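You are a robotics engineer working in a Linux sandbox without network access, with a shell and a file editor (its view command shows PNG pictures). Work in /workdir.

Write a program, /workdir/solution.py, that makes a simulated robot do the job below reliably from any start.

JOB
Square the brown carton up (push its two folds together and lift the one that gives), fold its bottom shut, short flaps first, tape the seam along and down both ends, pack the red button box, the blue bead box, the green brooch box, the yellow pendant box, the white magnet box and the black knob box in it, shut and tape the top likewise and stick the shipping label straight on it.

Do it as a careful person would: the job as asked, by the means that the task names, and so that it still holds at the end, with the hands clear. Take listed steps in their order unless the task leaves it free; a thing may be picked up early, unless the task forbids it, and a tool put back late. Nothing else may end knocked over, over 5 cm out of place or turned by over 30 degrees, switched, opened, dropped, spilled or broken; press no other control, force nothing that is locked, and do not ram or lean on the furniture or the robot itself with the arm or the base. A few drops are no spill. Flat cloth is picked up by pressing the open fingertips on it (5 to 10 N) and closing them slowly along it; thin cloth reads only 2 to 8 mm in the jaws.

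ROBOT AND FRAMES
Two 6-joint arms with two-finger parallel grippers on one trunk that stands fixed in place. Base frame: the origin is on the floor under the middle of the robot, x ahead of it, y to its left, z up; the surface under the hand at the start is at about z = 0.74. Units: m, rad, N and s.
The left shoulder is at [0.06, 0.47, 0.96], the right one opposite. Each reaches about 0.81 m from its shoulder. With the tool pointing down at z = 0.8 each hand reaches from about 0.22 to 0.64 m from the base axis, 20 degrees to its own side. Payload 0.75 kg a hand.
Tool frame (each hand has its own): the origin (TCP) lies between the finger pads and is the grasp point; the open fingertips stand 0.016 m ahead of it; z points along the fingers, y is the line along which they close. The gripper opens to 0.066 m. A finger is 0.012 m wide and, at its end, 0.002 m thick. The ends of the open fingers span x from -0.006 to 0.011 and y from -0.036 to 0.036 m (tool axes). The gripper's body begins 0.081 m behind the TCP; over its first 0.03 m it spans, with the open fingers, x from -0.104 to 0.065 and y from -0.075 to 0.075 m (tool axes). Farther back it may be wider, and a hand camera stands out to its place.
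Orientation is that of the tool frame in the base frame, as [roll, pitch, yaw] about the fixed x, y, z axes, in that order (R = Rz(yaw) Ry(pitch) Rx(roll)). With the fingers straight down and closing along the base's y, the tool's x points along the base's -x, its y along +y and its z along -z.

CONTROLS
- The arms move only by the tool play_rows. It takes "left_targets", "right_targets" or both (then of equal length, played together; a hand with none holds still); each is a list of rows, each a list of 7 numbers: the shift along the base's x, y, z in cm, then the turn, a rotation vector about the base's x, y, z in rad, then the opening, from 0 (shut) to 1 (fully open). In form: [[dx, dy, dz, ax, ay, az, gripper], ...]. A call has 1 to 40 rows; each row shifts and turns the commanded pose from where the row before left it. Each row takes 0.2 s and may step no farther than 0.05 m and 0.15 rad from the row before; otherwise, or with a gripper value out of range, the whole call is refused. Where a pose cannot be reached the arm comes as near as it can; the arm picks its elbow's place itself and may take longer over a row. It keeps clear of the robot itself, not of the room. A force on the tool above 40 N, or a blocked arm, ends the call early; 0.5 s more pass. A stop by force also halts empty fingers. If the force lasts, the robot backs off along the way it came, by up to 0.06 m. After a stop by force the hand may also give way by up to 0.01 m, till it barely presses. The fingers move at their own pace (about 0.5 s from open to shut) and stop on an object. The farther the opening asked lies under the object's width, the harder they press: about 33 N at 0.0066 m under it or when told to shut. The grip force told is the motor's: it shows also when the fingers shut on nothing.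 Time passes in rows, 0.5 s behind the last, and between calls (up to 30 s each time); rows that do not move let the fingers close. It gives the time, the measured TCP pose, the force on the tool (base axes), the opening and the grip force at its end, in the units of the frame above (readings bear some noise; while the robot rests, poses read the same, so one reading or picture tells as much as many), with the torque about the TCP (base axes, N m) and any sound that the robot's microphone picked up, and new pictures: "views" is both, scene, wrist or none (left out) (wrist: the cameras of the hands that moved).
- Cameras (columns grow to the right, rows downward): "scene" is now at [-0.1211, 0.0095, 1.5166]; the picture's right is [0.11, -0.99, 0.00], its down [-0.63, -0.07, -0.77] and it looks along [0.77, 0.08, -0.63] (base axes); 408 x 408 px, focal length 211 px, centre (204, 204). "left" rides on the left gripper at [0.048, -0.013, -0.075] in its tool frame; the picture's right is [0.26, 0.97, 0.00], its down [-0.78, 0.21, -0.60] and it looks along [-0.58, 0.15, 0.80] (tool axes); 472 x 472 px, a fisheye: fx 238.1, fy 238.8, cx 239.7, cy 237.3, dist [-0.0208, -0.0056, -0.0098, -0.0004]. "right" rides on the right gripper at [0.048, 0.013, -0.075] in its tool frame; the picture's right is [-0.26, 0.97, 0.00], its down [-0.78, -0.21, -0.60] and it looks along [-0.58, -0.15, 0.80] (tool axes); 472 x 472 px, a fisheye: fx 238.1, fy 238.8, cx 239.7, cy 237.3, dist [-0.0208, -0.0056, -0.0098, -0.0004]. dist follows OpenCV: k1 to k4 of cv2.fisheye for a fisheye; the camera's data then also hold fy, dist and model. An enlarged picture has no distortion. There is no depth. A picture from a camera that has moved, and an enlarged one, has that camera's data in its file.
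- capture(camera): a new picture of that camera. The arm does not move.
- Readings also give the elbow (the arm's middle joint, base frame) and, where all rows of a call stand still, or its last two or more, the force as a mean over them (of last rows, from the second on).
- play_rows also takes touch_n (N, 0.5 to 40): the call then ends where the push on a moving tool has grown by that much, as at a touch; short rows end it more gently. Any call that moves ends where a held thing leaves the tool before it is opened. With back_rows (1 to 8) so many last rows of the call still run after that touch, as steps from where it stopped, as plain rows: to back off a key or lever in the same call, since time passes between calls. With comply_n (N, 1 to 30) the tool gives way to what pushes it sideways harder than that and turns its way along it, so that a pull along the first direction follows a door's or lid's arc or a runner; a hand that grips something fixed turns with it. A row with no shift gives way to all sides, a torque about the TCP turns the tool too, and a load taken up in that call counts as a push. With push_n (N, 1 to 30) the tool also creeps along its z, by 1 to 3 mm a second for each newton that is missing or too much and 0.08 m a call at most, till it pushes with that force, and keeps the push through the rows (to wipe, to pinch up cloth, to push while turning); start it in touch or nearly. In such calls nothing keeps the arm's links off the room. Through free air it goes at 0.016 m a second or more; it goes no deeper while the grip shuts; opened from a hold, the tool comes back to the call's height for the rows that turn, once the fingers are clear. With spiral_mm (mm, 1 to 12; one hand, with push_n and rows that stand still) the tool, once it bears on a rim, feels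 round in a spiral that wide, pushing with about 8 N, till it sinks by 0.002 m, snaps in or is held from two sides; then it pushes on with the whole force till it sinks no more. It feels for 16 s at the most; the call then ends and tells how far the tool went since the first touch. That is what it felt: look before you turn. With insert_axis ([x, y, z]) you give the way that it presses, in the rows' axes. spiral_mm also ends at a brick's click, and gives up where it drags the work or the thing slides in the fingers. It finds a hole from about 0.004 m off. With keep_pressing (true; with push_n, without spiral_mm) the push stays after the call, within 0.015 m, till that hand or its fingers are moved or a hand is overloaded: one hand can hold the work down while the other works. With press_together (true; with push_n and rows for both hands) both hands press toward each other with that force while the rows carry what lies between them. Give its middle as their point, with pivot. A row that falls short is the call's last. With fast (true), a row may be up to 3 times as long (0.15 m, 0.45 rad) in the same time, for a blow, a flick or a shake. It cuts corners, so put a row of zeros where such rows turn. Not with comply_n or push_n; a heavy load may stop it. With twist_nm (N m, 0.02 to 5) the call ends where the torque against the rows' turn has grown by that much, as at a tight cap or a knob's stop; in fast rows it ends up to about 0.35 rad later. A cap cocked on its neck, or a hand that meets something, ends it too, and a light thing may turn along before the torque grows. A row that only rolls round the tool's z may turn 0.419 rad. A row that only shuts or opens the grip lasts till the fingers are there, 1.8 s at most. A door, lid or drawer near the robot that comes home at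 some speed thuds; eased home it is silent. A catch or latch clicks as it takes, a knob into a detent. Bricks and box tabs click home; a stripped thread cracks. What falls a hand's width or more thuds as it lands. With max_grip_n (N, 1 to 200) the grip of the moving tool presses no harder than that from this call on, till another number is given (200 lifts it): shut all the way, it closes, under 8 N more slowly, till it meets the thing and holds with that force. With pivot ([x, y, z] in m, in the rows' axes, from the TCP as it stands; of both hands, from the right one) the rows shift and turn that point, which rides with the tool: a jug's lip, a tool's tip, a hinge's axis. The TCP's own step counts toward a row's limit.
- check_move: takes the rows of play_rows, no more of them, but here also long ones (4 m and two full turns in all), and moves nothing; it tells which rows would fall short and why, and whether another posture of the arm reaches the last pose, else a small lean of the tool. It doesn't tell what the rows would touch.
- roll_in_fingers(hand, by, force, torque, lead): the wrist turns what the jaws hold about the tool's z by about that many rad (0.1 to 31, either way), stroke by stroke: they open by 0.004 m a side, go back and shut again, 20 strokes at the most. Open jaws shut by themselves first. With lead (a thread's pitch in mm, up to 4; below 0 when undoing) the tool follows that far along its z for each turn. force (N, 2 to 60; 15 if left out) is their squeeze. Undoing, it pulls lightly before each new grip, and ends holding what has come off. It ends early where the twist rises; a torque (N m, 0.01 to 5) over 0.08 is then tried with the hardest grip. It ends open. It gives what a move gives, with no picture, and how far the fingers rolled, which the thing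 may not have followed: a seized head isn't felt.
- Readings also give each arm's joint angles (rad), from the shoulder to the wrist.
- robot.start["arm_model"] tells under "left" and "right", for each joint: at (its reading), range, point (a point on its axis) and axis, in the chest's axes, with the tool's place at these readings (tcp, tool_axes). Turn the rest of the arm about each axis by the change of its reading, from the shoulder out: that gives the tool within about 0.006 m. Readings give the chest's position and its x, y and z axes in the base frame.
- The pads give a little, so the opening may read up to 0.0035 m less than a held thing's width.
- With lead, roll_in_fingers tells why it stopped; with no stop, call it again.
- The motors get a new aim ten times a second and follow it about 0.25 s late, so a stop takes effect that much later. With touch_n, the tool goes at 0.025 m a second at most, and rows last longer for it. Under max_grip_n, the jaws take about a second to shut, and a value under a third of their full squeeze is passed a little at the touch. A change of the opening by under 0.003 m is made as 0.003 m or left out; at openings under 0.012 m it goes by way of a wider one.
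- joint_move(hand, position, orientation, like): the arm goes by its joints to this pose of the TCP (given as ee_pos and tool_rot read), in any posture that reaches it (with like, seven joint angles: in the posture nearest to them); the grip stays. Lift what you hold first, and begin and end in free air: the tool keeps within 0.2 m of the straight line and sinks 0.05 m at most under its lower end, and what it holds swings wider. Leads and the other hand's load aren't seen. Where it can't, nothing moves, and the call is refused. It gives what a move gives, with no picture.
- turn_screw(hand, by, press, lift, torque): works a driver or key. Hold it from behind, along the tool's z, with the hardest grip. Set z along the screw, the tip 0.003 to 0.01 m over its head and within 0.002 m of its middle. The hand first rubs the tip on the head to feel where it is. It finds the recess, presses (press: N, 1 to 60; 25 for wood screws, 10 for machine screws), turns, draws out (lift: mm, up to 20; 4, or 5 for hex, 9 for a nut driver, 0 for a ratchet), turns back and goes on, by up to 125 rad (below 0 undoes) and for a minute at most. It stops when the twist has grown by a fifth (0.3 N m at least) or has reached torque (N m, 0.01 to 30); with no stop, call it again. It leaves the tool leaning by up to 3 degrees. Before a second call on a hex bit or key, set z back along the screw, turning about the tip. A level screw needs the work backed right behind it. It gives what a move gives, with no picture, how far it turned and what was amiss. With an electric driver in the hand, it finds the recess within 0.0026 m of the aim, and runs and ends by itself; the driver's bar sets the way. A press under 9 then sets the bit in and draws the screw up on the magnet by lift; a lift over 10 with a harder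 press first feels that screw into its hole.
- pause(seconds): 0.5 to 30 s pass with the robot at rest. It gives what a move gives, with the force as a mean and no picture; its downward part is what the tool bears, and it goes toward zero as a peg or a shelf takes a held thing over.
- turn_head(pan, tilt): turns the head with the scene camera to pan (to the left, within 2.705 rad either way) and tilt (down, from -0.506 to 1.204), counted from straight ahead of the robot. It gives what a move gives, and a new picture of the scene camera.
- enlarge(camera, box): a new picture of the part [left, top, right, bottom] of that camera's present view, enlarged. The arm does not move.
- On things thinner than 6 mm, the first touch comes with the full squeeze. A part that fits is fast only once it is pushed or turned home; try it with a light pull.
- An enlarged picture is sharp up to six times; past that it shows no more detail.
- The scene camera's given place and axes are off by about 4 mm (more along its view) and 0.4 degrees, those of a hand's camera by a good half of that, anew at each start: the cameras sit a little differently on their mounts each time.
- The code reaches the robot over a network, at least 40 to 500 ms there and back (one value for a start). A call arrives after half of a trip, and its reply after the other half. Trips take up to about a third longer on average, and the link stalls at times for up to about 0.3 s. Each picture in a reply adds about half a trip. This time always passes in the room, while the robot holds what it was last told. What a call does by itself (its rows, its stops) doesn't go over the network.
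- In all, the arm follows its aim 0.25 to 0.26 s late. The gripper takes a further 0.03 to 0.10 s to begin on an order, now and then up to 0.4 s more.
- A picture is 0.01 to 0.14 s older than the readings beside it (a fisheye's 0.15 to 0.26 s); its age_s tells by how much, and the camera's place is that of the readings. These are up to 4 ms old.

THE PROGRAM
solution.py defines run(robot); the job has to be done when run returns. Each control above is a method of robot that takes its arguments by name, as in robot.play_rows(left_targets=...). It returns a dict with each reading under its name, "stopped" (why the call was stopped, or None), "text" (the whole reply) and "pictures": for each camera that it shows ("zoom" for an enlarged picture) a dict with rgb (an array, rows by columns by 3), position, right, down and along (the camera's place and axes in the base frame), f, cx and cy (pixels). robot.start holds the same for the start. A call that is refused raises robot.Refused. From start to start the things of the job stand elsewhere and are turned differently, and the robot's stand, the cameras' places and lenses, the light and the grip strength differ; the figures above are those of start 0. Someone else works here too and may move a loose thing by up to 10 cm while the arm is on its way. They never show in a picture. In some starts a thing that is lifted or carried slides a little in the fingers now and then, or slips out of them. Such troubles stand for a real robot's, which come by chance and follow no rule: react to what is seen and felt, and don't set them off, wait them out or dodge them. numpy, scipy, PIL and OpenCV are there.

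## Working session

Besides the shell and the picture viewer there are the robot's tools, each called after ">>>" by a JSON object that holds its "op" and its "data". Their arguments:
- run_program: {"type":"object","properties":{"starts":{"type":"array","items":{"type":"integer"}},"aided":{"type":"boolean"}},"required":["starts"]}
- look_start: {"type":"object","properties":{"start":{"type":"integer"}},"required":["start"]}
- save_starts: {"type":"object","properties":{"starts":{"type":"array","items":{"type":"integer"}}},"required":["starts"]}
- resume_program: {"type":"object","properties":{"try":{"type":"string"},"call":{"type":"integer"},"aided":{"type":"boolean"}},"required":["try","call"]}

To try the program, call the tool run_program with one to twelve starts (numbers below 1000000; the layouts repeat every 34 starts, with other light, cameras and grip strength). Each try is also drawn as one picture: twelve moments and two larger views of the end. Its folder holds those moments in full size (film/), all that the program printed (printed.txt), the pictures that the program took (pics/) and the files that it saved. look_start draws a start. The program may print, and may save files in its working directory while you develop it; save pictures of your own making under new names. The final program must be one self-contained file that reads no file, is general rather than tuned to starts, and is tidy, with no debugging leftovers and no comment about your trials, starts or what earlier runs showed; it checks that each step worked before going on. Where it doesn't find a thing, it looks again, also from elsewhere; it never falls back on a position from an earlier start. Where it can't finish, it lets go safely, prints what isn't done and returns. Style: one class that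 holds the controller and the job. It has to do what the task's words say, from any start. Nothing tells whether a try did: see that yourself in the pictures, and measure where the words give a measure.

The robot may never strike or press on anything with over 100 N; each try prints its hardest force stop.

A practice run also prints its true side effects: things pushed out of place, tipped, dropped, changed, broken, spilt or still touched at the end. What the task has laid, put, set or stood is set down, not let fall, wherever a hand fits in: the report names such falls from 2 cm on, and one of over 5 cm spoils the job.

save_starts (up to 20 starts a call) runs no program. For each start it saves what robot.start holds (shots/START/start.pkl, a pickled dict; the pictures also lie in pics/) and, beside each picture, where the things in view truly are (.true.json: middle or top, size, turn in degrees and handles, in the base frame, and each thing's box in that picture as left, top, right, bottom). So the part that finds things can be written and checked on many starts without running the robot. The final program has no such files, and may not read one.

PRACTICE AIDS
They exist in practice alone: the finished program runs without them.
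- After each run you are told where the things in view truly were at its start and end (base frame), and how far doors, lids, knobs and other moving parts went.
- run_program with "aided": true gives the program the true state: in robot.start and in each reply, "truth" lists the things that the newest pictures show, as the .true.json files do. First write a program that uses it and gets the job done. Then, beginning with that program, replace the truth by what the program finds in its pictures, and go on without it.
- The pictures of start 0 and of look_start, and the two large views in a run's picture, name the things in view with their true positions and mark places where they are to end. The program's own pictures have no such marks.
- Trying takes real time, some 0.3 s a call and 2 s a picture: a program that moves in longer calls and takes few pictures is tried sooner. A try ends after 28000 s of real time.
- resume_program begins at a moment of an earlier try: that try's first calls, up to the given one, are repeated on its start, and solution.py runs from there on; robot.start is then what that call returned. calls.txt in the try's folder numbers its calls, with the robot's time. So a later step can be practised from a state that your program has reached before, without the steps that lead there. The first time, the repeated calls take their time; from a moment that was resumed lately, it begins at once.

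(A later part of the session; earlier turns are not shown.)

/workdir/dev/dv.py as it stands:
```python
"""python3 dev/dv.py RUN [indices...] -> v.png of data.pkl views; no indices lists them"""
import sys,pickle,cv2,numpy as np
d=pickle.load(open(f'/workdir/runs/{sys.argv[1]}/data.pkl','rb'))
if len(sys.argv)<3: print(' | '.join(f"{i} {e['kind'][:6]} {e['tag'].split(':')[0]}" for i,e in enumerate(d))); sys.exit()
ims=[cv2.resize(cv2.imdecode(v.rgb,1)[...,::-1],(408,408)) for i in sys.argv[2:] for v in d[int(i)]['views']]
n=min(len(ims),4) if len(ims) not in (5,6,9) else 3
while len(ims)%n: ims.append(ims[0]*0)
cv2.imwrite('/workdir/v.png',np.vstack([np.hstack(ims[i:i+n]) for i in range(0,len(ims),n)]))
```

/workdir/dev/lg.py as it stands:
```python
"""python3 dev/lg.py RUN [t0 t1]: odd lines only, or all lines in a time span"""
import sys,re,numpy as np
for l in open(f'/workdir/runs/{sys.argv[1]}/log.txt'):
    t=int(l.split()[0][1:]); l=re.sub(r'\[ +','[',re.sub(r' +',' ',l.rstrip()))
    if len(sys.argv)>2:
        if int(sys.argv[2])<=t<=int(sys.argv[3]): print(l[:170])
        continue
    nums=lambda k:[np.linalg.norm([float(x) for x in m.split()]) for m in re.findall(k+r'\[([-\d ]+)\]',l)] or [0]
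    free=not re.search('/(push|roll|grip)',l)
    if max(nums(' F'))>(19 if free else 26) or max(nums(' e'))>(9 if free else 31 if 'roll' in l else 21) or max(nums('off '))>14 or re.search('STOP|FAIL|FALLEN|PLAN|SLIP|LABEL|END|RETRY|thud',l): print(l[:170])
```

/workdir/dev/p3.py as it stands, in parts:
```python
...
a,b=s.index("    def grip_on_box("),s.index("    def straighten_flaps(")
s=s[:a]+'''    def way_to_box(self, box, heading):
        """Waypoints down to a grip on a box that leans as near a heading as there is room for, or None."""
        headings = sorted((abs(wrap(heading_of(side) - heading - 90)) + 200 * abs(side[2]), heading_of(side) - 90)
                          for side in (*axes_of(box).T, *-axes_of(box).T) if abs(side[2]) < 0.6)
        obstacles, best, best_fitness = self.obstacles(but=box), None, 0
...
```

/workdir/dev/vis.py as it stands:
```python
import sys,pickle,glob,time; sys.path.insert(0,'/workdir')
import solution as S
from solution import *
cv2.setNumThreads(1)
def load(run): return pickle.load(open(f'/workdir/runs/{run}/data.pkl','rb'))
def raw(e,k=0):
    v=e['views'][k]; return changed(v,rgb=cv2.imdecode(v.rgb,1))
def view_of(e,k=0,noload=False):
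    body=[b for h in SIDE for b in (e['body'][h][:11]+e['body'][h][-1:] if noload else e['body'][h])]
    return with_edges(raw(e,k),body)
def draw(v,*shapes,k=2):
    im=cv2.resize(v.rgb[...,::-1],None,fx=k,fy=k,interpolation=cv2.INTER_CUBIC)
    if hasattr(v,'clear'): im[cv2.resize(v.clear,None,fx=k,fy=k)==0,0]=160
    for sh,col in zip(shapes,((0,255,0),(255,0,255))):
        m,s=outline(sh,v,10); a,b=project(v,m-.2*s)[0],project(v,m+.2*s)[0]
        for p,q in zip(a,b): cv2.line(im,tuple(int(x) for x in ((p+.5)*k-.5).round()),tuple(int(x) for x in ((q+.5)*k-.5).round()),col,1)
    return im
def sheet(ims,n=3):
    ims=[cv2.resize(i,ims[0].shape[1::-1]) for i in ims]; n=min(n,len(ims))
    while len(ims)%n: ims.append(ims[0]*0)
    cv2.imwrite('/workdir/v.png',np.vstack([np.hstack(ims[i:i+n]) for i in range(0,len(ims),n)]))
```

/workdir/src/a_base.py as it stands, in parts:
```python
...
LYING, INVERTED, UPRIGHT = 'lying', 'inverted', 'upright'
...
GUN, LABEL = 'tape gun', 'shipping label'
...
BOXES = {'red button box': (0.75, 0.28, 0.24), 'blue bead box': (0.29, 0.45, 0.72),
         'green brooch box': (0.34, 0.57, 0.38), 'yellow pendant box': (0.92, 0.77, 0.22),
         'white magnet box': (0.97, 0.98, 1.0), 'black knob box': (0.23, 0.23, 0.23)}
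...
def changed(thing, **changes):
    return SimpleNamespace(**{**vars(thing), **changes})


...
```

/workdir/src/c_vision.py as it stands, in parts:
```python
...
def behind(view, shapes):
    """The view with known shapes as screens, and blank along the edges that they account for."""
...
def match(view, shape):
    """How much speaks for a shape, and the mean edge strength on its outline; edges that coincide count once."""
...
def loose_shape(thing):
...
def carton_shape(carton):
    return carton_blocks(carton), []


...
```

```bash
cd /workdir/dev && cat > t4.py <<'EOF'
from vis import *
# score profile over the near and far flap for upright cartons
for run in ['087_start46','087_start40','087_start51','087_start52']:
    d=load(run)
    for i,e in enumerate(d):
        if e['kind']!='carton' or not hasattr(e['truth'],'seen') or e['truth'].stance!=UPRIGHT or not e['slack'][2]: continue
        v=view_of(e); c=e['found']; t=e['truth']; o=[]
        for flap in (0,2):
            A=np.arange(-50,91,4); sc=[]
            for a in A:
                f=list(t.flaps); f[flap]=a; sc.append(match(v,carton_shape(changed(c,flaps=f)))[0])
            sc=np.array(sc); near=np.abs(A-t.flaps[flap])<9
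            o.append(f'true {t.flaps[flap]:4.0f} alt {A[~near][sc[~near].argmax()]:3d} margin {sc[near].max()-sc[~near].max():5.1f}')
        print(run[-2:],i,e['tag'][:12],' | '.join(o))
EOF
python3 t4.py
```

```text
46 40 spread_flaps true  -35 alt -50 margin   4.4 | true  -34 alt -46 margin   0.0
46 53 attempt:1902 true   -8 alt  66 margin   1.0 | true  -33 alt -42 margin   0.6
46 59 attempt:1902 true   -7 alt  70 margin  -1.2 | true  -33 alt -42 margin   0.6
46 67 straighten_f true  -35 alt  26 margin -17.8 | true    1 alt -50 margin   1.8
46 68 crease_left_ true  -35 alt  78 margin -11.2 | true    0 alt -38 margin  10.6
46 70 attempt:1902 true   27 alt  74 margin  -3.9 | true   -9 alt -22 margin   8.9
46 74 straighten_f true  -34 alt  82 margin  -2.5 | true   -1 alt  70 margin   9.3
46 75 crease_left_ true  -34 alt  74 margin   2.2 | true   -1 alt  82 margin  11.0
46 77 attempt:1902 true  -34 alt  78 margin   1.1 | true   -9 alt  90 margin  22.2
46 79 straighten_f true  -34 alt  78 margin -14.0 | true   -1 alt  30 margin  14.3
46 80 crease_left_ true  -34 alt  78 margin -16.4 | true   -0 alt -10 margin  17.6
46 82 attempt:1902 true  -34 alt  78 margin  -7.1 | true   -9 alt  90 margin  21.3
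46 84 straighten_f true  -34 alt  38 margin  -1.1 | true   -0 alt  82 margin  11.6
46 85 crease_left_ true  -34 alt  70 margin  -3.3 | true   -0 alt  90 margin  11.1
40 64 spread_flaps true  -33 alt  86 margin   7.7 | true  -34 alt -50 margin   1.4
40 68 attempt:1902 true  -33 alt  10 margin   1.1 | true  -34 alt -46 margin   0.2
40 79 attempt:1902 true  -33 alt  86 margin  -2.2 | true  -34 alt -46 margin   0.2
40 83 attempt:1902 true  -34 alt  86 margin  -1.3 | true  -32 alt -42 margin   3.4
40 92 straighten_f true  -13 alt  74 margin   9.0 | true   -1 alt  82 margin   5.3
40 93 crease_left_ true  -13 alt   6 margin  14.7 | true   -1 alt  62 margin  10.4
40 94 fold_flaps:1 true   20 alt  30 margin   5.7 | true   46 alt  90 margin  17.9
40 98 shut_end:140 true   47 alt  86 margin  12.9 | true   51 alt  90 margin  20.3
40 106 attempt:1902 true   90 alt  22 margin  -1.3 | true   90 alt  62 margin  -8.7
40 109 attempt:1902 true   90 alt  22 margin  -1.1 | true   90 alt  62 margin  -6.8
40 112 attempt:1902 true   90 alt  22 margin  -0.6 | true   90 alt  62 margin  -8.5
51 47 spread_flaps true  -33 alt  90 margin   9.4 | true  -37 alt -50 margin   4.1
51 54 attempt:1902 true  -33 alt  86 margin   4.2 | true  -37 alt -50 margin   2.1
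51 64 attempt:1902 true  -33 alt -50 margin   9.0 | true  -37 alt -46 margin   0.8
51 69 straighten_f true  -13 alt  34 margin  17.2 | true   -1 alt -26 margin  10.2
51 70 crease_left_ true  -13 alt   2 margin  21.5 | true   -1 alt  62 margin  10.8
51 71 fold_flaps:1 true   18 alt  86 margin  10.2 | true   48 alt  90 margin  21.7
51 75 shut_end:140 true   46 alt  86 margin  18.6 | true   52 alt  90 margin  13.8
51 79 attempt:1902 true   46 alt  90 margin  16.2 | true   51 alt  90 margin  20.8
51 83 attempt:1902 true   46 alt  78 margin  11.1 | true   45 alt  86 margin  19.6
51 85 attempt:1902 true   46 alt  78 margin  12.1 | true   45 alt  82 margin  19.3
52 37 spread_flaps true  -34 alt  18 margin   6.6 | true  -33 alt -42 margin   4.7
52 41 attempt:1902 true  -34 alt  10 margin   7.2 | true  -30 alt -50 margin   4.6
52 45 spread_flaps true  -36 alt  10 margin  13.0 | true  -35 alt -46 margin   1.1
52 48 attempt:1902 true  -27 alt  58 margin  -2.1 | true  -38 alt  26 margin  -4.6
```

```bash
cd /workdir && python3 dev/dv.py 087_start46 53 69 70 71 && python3 dev/lg.py 087_start46 925 938 | cut -c1-175;  python3 dev/lg.py 087_start46 618 660 | cut -c1-175 | grep -v "free_hands"
```

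```text
t925 free_hands:1878/move r[465 3 994] e[-2 2 2] F[10 9 1] w22.4
t927 step_aside:952/wait_at l[380 290 1017] e[0 0 -3] F[0 0 -5] w53.2
t930 step_aside:952/wait_at r[382 -248 1021] e[2 2 1] F[5 2 2] w22.4
t930 LOOK attempt:1902/seek_carton upr [389 31] phi96 th91 f[27 56 -8 0] q0.26 off [2 -1] err[5 -3] -0 -0 upr tf[27 56 -9 0] tilt[1 0 1]
t937 shift_carton:1381/approach_carton l[455 194 860] e[-1 1 -1] F[-7 4 1] r[320 -136 861] e[-1 -4 -1] F[2 2 4]
t937 LOOK shift_carton:1381/approach_carton upr [389 31] phi96 th91 f[27 56 -8 0] q0.27 off [0 0] err[5 -3] -0 -0 upr tf[-32 56 -9 0] tilt[1 1 1]
t618 stow_box:1769/move l[347 57 963] e[0 -1 2] F[-1 0 -3] w57.7
t618 == 16 pack_box real 1003
t622 pick_box:1682/approach l[462 357 850] e[-1 -1 0] F[1 0 2]
t624 LOOK white magnet box [462 357 769] -8 q0.22 off [0 -1 0] err [7 -3 0]
t626 pick_box:1684/arrive l[462 357 814] e[0 0 -1] F[1 0 2]
t628 pick_box:1685/move l[463 357 779] e[0 1 -1] F[0 0 3]
t629 pick_box:1686/grip l[459 357 778] e[-3 0 -2] F[-2 0 0] w50.8
t631 pick_box:1691/move l[464 357 902] e[1 0 2] F[0 0 -5] w50.8
t631 SLIP white magnet box stow_box:1759/approach_carton 2 15
t635 stow_box:1759/approach_carton l[463 356 954] e[0 -1 2] F[2 -1 -2] w0.0 heard: thud
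t635 RETRY the held thing left the tool ['pack_box:1779', 'stow_box:1759']
t648 step_aside:952/wait_at l[381 292 1019] e[1 2 -1] F[7 -2 2] w19.9
t650 step_aside:952/wait_at r[379 -247 1018] e[-1 3 -2] F[2 1 3]
t650 LOOK attempt:1902/seek_carton upr [384 34] phi97 th88 f[-8 0 -37 0] q0.23 off [1 0] err[3 -3] 1 -3 upr tf[-8 0 -33 0] tilt[1 0 1]
t657 park:956/wait_at l[220 556 1031] e[0 -4 1] F[4 2 2] w19.9 r[220 -563 1029] e[0 -3 -1] F[4 -2 2]
```

View /workdir/v.png

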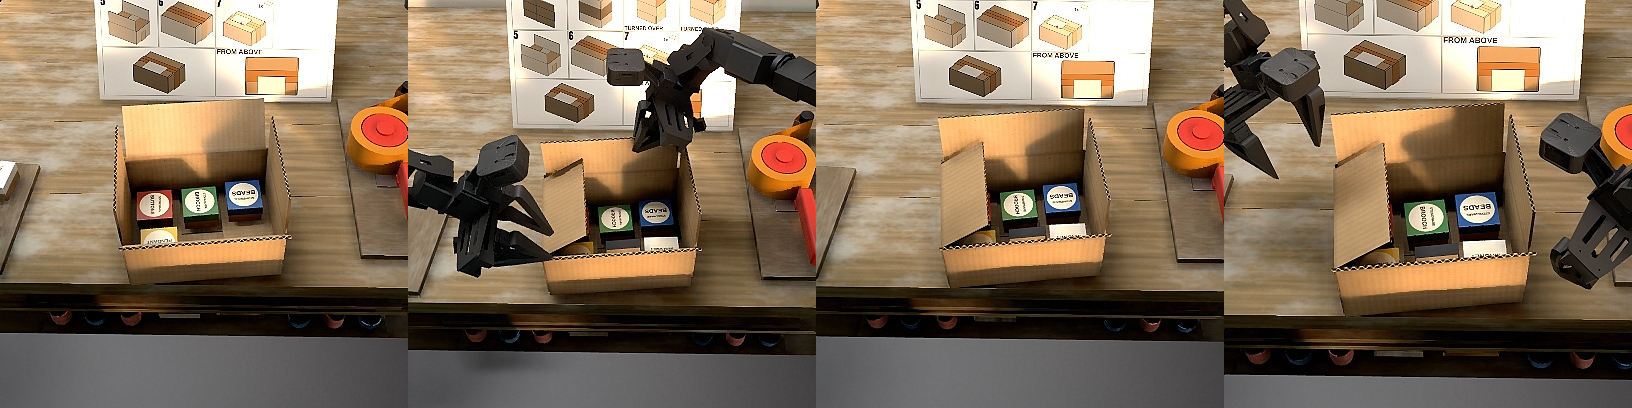

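```bash
cd /workdir/dev && cat > t4.py <<'EOF'
from vis import *
for run,idx in [('087_start46',{53:-34,59:-34,67:-35,68:-35,70:-33,74:-34,77:-34,79:-34,80:-34,82:-34}),('087_start40',{68:-33,79:-33,83:-34,92:-13,93:-13,94:20}),('087_start51',{54:-33,64:-33,69:-13,70:-13})]:
    d=load(run)
    for i,true in idx.items():
        e=d[i]; v=view_of(e); c=e['found']; t=e['truth']; o=[]
        things=[b for b in e['boxes'] if b.name in BOXES]
        vb=behind(v,[loose_shape(b) for b in things]); vs=changed(v,screens=vb.screens)
        for view in (v,vs,vb):
            A=np.arange(-50,51,3); sc=[]
            for a in A:
                f=list(t.flaps); f[0]=a; sc.append(match(view,carton_shape(changed(c,flaps=f)))[0])
            sc=np.array(sc); near=np.abs(A-true)<9
            o.append(f'alt {A[~near][sc[~near].argmax()]:3d} margin {sc[near].max()-sc[~near].max():5.1f}')
        print(run[-2:],i,e['tag'][:12],true,' | '.join(o))
d=load('087_start46'); ims=[]
for i in (67,80):
    e=d[i]; c=e['found']; ims.append(draw(view_of(e),carton_shape(changed(c,flaps=list(e['truth'].flaps))),k=1))
sheet(ims)
EOF
python3 t4.py
```

```text
46 53 attempt:1902 -34 alt  -8 margin  -5.1 | alt  -8 margin  -4.4 | alt  -8 margin  -1.7
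46 59 attempt:1902 -34 alt  -8 margin  -3.8 | alt  -8 margin  -3.2 | alt  -8 margin  -3.8
46 67 straighten_f -35 alt  28 margin  -9.4 | alt -20 margin   3.8 | alt -11 margin   2.3
46 68 crease_left_ -35 alt  31 margin   2.8 | alt -20 margin   9.8 | alt  -8 margin   8.9
46 70 attempt:1902 -33 alt  49 margin  -1.2 | alt -20 margin   7.1 | alt -11 margin   3.6
46 74 straighten_f -34 alt  40 margin  -0.8 | alt -47 margin   6.0 | alt  49 margin   7.6
46 77 attempt:1902 -34 alt  49 margin   8.0 | alt -47 margin   8.1 | alt -47 margin   6.8
46 79 straighten_f -34 alt  31 margin  -1.9 | alt  31 margin  11.6 | alt  28 margin  10.3
46 80 crease_left_ -34 alt  49 margin   2.8 | alt -47 margin  14.0 | alt -47 margin  12.3
46 82 attempt:1902 -34 alt  49 margin   3.7 | alt -50 margin   9.1 | alt -50 margin   7.3
40 68 attempt:1902 -33 alt  10 margin  -0.1 | alt  10 margin  -0.1 | alt  10 margin  -0.1
40 79 attempt:1902 -33 alt  10 margin   0.1 | alt  10 margin   1.5 | alt  10 margin   3.9
40 83 attempt:1902 -34 alt  10 margin   0.3 | alt  10 margin   1.5 | alt  13 margin   3.9
40 92 straighten_f -13 alt  31 margin  10.1 | alt  31 margin  12.5 | alt   4 margin   8.0
40 93 crease_left_ -13 alt   7 margin  23.8 | alt -32 margin  21.4 | alt -32 margin  14.4
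40 94 fold_flaps:1 20 alt  31 margin   9.5 | alt  31 margin   9.1 | alt  31 margin   7.7
51 54 attempt:1902 -33 alt  -5 margin   9.9 | alt  -5 margin   9.8 | alt  -5 margin   9.3
51 64 attempt:1902 -33 alt -50 margin   9.9 | alt -50 margin   9.9 | alt -47 margin   8.1
51 69 straighten_f -13 alt  34 margin  17.2 | alt  34 margin  18.2 | alt  -2 margin  12.5
51 70 crease_left_ -13 alt   1 margin  28.1 | alt -32 margin  26.2 | alt -32 margin  13.3
```

View /workdir/v.png

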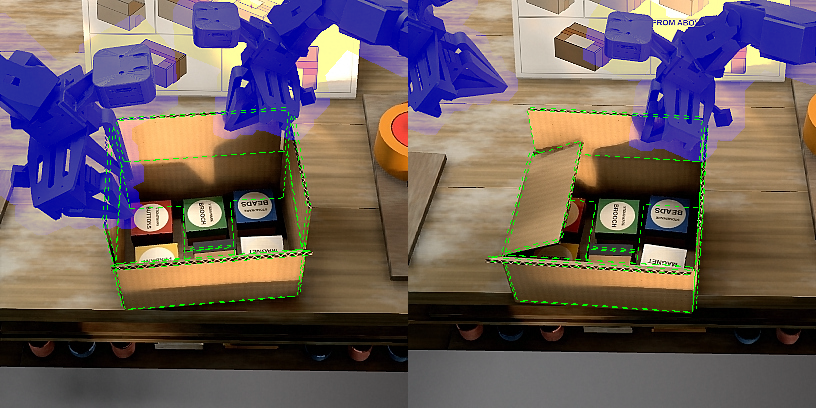

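```bash
cd /workdir && cat > dev/t5.py <<'EOF'
import re,glob,sys
for f in sorted(sum((glob.glob(f'/workdir/runs/{p}*/log.txt') for p in sys.argv[1:]),[])):
    for l in open(f):
        m=re.search(r'LOOK (\S+ ?\S*).*off \[\s*(-?\d+)\s+(-?\d+)',l)
        if m and max(abs(int(m[2])),abs(int(m[3])))>16 and ('approach_carton' in l or 'carton' not in l): print(f.split('/')[3],l.split()[0],m[1],m[2],m[3])
EOF
python3 dev/t5.py 07 08
```

```text
070_start4 t208 fold_flaps:860/fold_flaps inv 21 119
070_start4 t241 red tape 2 -18
071_start4 t212 fold_flaps:860/fold_flaps inv 6 145
072_start4 t240 red tape 2 -18
072_start4 t504 pack_box:1099/approach_carton upr -26 -26
073_start0 t165 slide_flat:674/approach_carton lyi 43 92
073_start13 t76 slide_flat:674/approach_carton lyi -30 -30
073_start15 t89 slide_flat:674/approach_carton lyi -38 102
073_start18 t81 slide_flat:674/approach_carton lyi -23 -112
073_start19 t89 slide_flat:674/approach_carton lyi 15 56
074_start0 t81 slide_flat:677/approach_carton lyi 43 92
074_start15 t88 slide_flat:677/approach_carton lyi -38 102
074_start15 t134 square_up:753/square_up lyi -18 -20
074_start19 t88 slide_flat:677/approach_carton lyi 15 56
074_start6 t55 survey:1317/survey lyi -10 -37
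074_start6 t116 square_up:753/square_up lyi 0 -70
075_start0 t96 slide_flat:687/approach_carton lyi 43 92
075_start0 t107 slide_flat:691/slide_flat lyi 29 8
075_start13 t89 slide_flat:687/approach_carton lyi -30 -30
075_start13 t285 lay_tape:1048/lay_tape inv 28 -13
075_start15 t100 slide_flat:687/approach_carton lyi -38 102
075_start15 t146 square_up:763/square_up lyi -15 -18
075_start18 t93 slide_flat:687/approach_carton lyi -23 -112
075_start19 t102 slide_flat:687/approach_carton lyi 15 56
075_start19 t181 splay_flaps:808/splay_flaps inv -17 0
075_start19 t337 lay_tape:1048/lay_tape inv 25 -14
075_start6 t55 survey:1353/survey lyi -10 -37
082_start15 t229 fold_flaps:873/fold_flaps inv -17 1
084_start10 t508 yellow pendant 6 55
084_start12 t542 white magnet -13 81
085_start35 t147 blue bead 59 -20
086_start3 t542 pack_box:1685/approach_carton upr -3 34
```

```bash
cd /workdir && for s in 36 40 51; do echo "--- $s"; grep "SLIP\|RETRY\|FALLEN tape\|PLAN\|FAILED\|STOP" runs/087_start$s/log.txt | tail -14 | sed 's/  */ /g' | cut -c1-170; done; python3 dev/dv.py 087_start36 | tr '|' '\n' | tail -22 | tr '\n' '|'
```

```text
--- 36
t573 RETRY the held thing left the tool ['lay_tape:1591', 'move:851']
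t626 FALLEN tape gun [ 309 -293 800] phi155 up[ 0.4 -0.9 0. ] q5 true [ 305 -250 793] 137 cpu41
t674 FALLEN tape gun [ 355 -300 819] phi132 up[ 0.4 -0.9 -0. ] q1 true [ 305 -250 793] 137 cpu53
t723 FALLEN tape gun [573 80 782] phi35 up[ 0.1 -0.1 -1. ] q-0 true [ 305 -250 793] 137 cpu73
t723 RETRY the tape gun has slipped out and cannot be found ['lay_tape:1559', 'fetch_gun:1428']
t812 FALLEN tape gun [ 361 -302 814] phi134 up[ 0.5 -0.9 0.1] q5 true [ 305 -250 793] 137 cpu41
t861 FALLEN tape gun [ 337 -282 832] phi132 up[0.1 1. 0.1] q2 true [ 305 -250 793] 137 cpu55
t909 FALLEN tape gun [ 294 -269 788] phi145 up[ 0.3 -1. -0. ] q4 true [ 305 -250 793] 137 cpu74
t909 RETRY the tape gun has slipped out and cannot be found ['lay_tape:1559', 'fetch_gun:1428']
t1000 FALLEN tape gun [ 308 -293 801] phi154 up[ 0.4 -0.9 0. ] q5 true [ 305 -250 793] 137 cpu40
t1048 FALLEN tape gun [ 357 -300 817] phi132 up[ 0.3 -0.9 0.1] q4 true [ 305 -250 793] 137 cpu54
t1097 FALLEN tape gun [444 16 791] phi148 up[ 0.4 -0.9 -0. ] q2 true [ 305 -250 793] 137 cpu69
t1097 RETRY the tape gun has slipped out and cannot be found ['lay_tape:1559', 'fetch_gun:1428']
t1146 FAILED 7 RuntimeError('the tape gun has slipped out and cannot be found') ['lay_tape:1559', 'fetch_gun:1428', 'recover_gun:1469', 'find_fallen:2072'] inv [399 11] p
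--- 40
t627 SLIP red button box stow_box:1762/push 3 5
t631 RETRY the held thing left the tool ['pack_box:1779', 'stow_box:1762']
t672 RETRY the hand cannot get at the red button box ['pick_box:1682', 'approach:1059']
t789 SLIP yellow pendant box stow_box:1759/approach_carton 6 17
t793 RETRY the held thing left the tool ['pack_box:1779', 'stow_box:1759']
t850 RETRY the yellow pendant box is not in the hand ['pack_box:1777', 'fetch_box:1747']
t1155 SLIP upright lay_tape:1587/arrive 5 7
t1159 RETRY the held thing left the tool ['lay_tape:1587', 'arrive:864']
t1167 STOP free_hands:1878/move stopped in row 6 (right hand): the arm was blocked; the commanded pose is now the measured one
t1168 STOP free_hands:1878/move stopped in row 4 (right hand): the force on the tool passed its limit at 40 N (the readings are from after the stop); the commanded pose i
t1183 RETRY the tape gun does not show in the hand ['lay_tape:1560', 'settle_gun:1499']
t1204 RETRY the tape gun does not show in the hand ['lay_tape:1560', 'settle_gun:1499']
t1225 RETRY the tape gun does not show in the hand ['lay_tape:1560', 'settle_gun:1499']
t1239 FAILED 21 RuntimeError('the tape gun does not show in the hand') ['lay_tape:1560', 'settle_gun:1499', 'find_held_gun:2079', 'find_held_gun:1112'] upr [412 0] phi153
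--- 51
t676 SLIP black knob box pick_box:1691/move 3 5
t679 RETRY the held thing left the tool ['pack_box:1777', 'fetch_box:1747']
t870 SLIP upright settle_gun:1507/travel 3 6
t873 RETRY the held thing left the tool ['lay_tape:1560', 'settle_gun:1507']
t906 FALLEN tape gun [ 409 -249 797] phi234 up[ 0.1 1. -0.1] q11 true [ 383 -253 779] 176 cpu28
t949 FALLEN tape gun [ 401 -248 785] phi232 up[ 0.3 -0.9 0.4] q28 true [ 383 -253 779] 176 cpu44
t949 PLAN [ 440 -200 781] [ 0.36 -0.17 -0.92] -> [-0.42 -0.25 -0.88] 2 [ 0. -1. -0.3]
t949 PLAN [ 440 -200 781] [ 0.36 -0.17 -0.92] -> [-0.42 -0.25 -0.88] 2 [ 0. -1. -0.3]
t988 RETRY the right hand cannot reach [ 0.41 -0.22 0.95] ['lay_tape:1559', 'fetch_gun:1428']
t1017 STOP return_gun:1523/travel stopped in row 37 (right hand): the force on the tool passed its limit at 48 N (the readings are from after the stop); the commanded pos
t1017 RETRY stopped in row 37 (right hand): the force on the tool passed its limit at 48 N (the readin ['lay_tape:1559', 'fetch_gun:1426']
t1042 STOP return_gun:1523/travel stopped in row 37 (right hand): the force on the tool passed its limit at 50 N (the readings are from after the stop); the commanded pos
t1042 RETRY stopped in row 37 (right hand): the force on the tool passed its limit at 50 N (the readin ['lay_tape:1559', 'fetch_gun:1426']
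t1056 FAILED 21 RuntimeError('stopped in row 37 (right hand): the force on the tool passed its limit at 50 N (the readings are from after the stop); the commanded pose is
 43 tape g fetch_gun | 44 held find_held_gun | 45 carton lay_tape | 46 held find_held_gun | 47 held find_held_gun | 48 carton lay_tape | 49 fail free_hands | 50 carton attempt | 51 fallen spy | 52 fallen spy | 53 fallen spy | 54 fail free_hands | 55 carton attempt | 56 fallen spy | 57 fallen spy | 58 fallen spy | 59 fail free_hands | 60 carton attempt | 61 fallen spy | 62 fallen spy | 63 fallen spy | 64 fail free_hands|
```

```bash
cd /workdir/dev && cat > t6.py <<'EOF'
from vis import *
ims=[]
d=load('087_start36'); e=d[52]
for k in (0,1,2,3): ims.append(draw(raw(e,k),loose_shape(e['found']),k=1))
print(e['where'])
d=load('087_start51'); e=[e for e in d if e['kind']=='fallen' and e['prior'].name==GUN][1]
for k in (0,1,2,3): ims.append(draw(raw(e,k),loose_shape(e['found']),k=1))
print(e['where'], e['truth'])
sheet(ims,4)
EOF
python3 t6.py
```

```text
[(array([ 0.314, -0.191,  0.752]), np.float64(0.3770160576449657)), (array([ 0.218, -0.041,  0.752]), 0.15), (array([ 0.218, -0.041,  0.752]), 0.15), (array([0.401, 0.007, 0.752]), 0.15), (array([0.401, 0.007, 0.752]), 0.15)]
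[(array([ 0.442, -0.163,  0.752]), np.float64(0.24730856570969714)), (array([ 0.443, -0.116,  0.752]), 0.15), (array([ 0.443, -0.116,  0.752]), 0.15), (array([0.393, 0.009, 0.752]), 0.15), (array([0.393, 0.009, 0.752]), 0.15)] {'name': 'red tape gun', 'centre': [0.383, -0.253, 0.779], 'size': [0.307, 0.125, 0.058], 'yaw': -128.0, 'tilt': 176, 'foot_top_z': [0.739, 0.82], 'handles': [[0.454, -0.19, 0.773]], 't': 906.5, 'n': 496}
```

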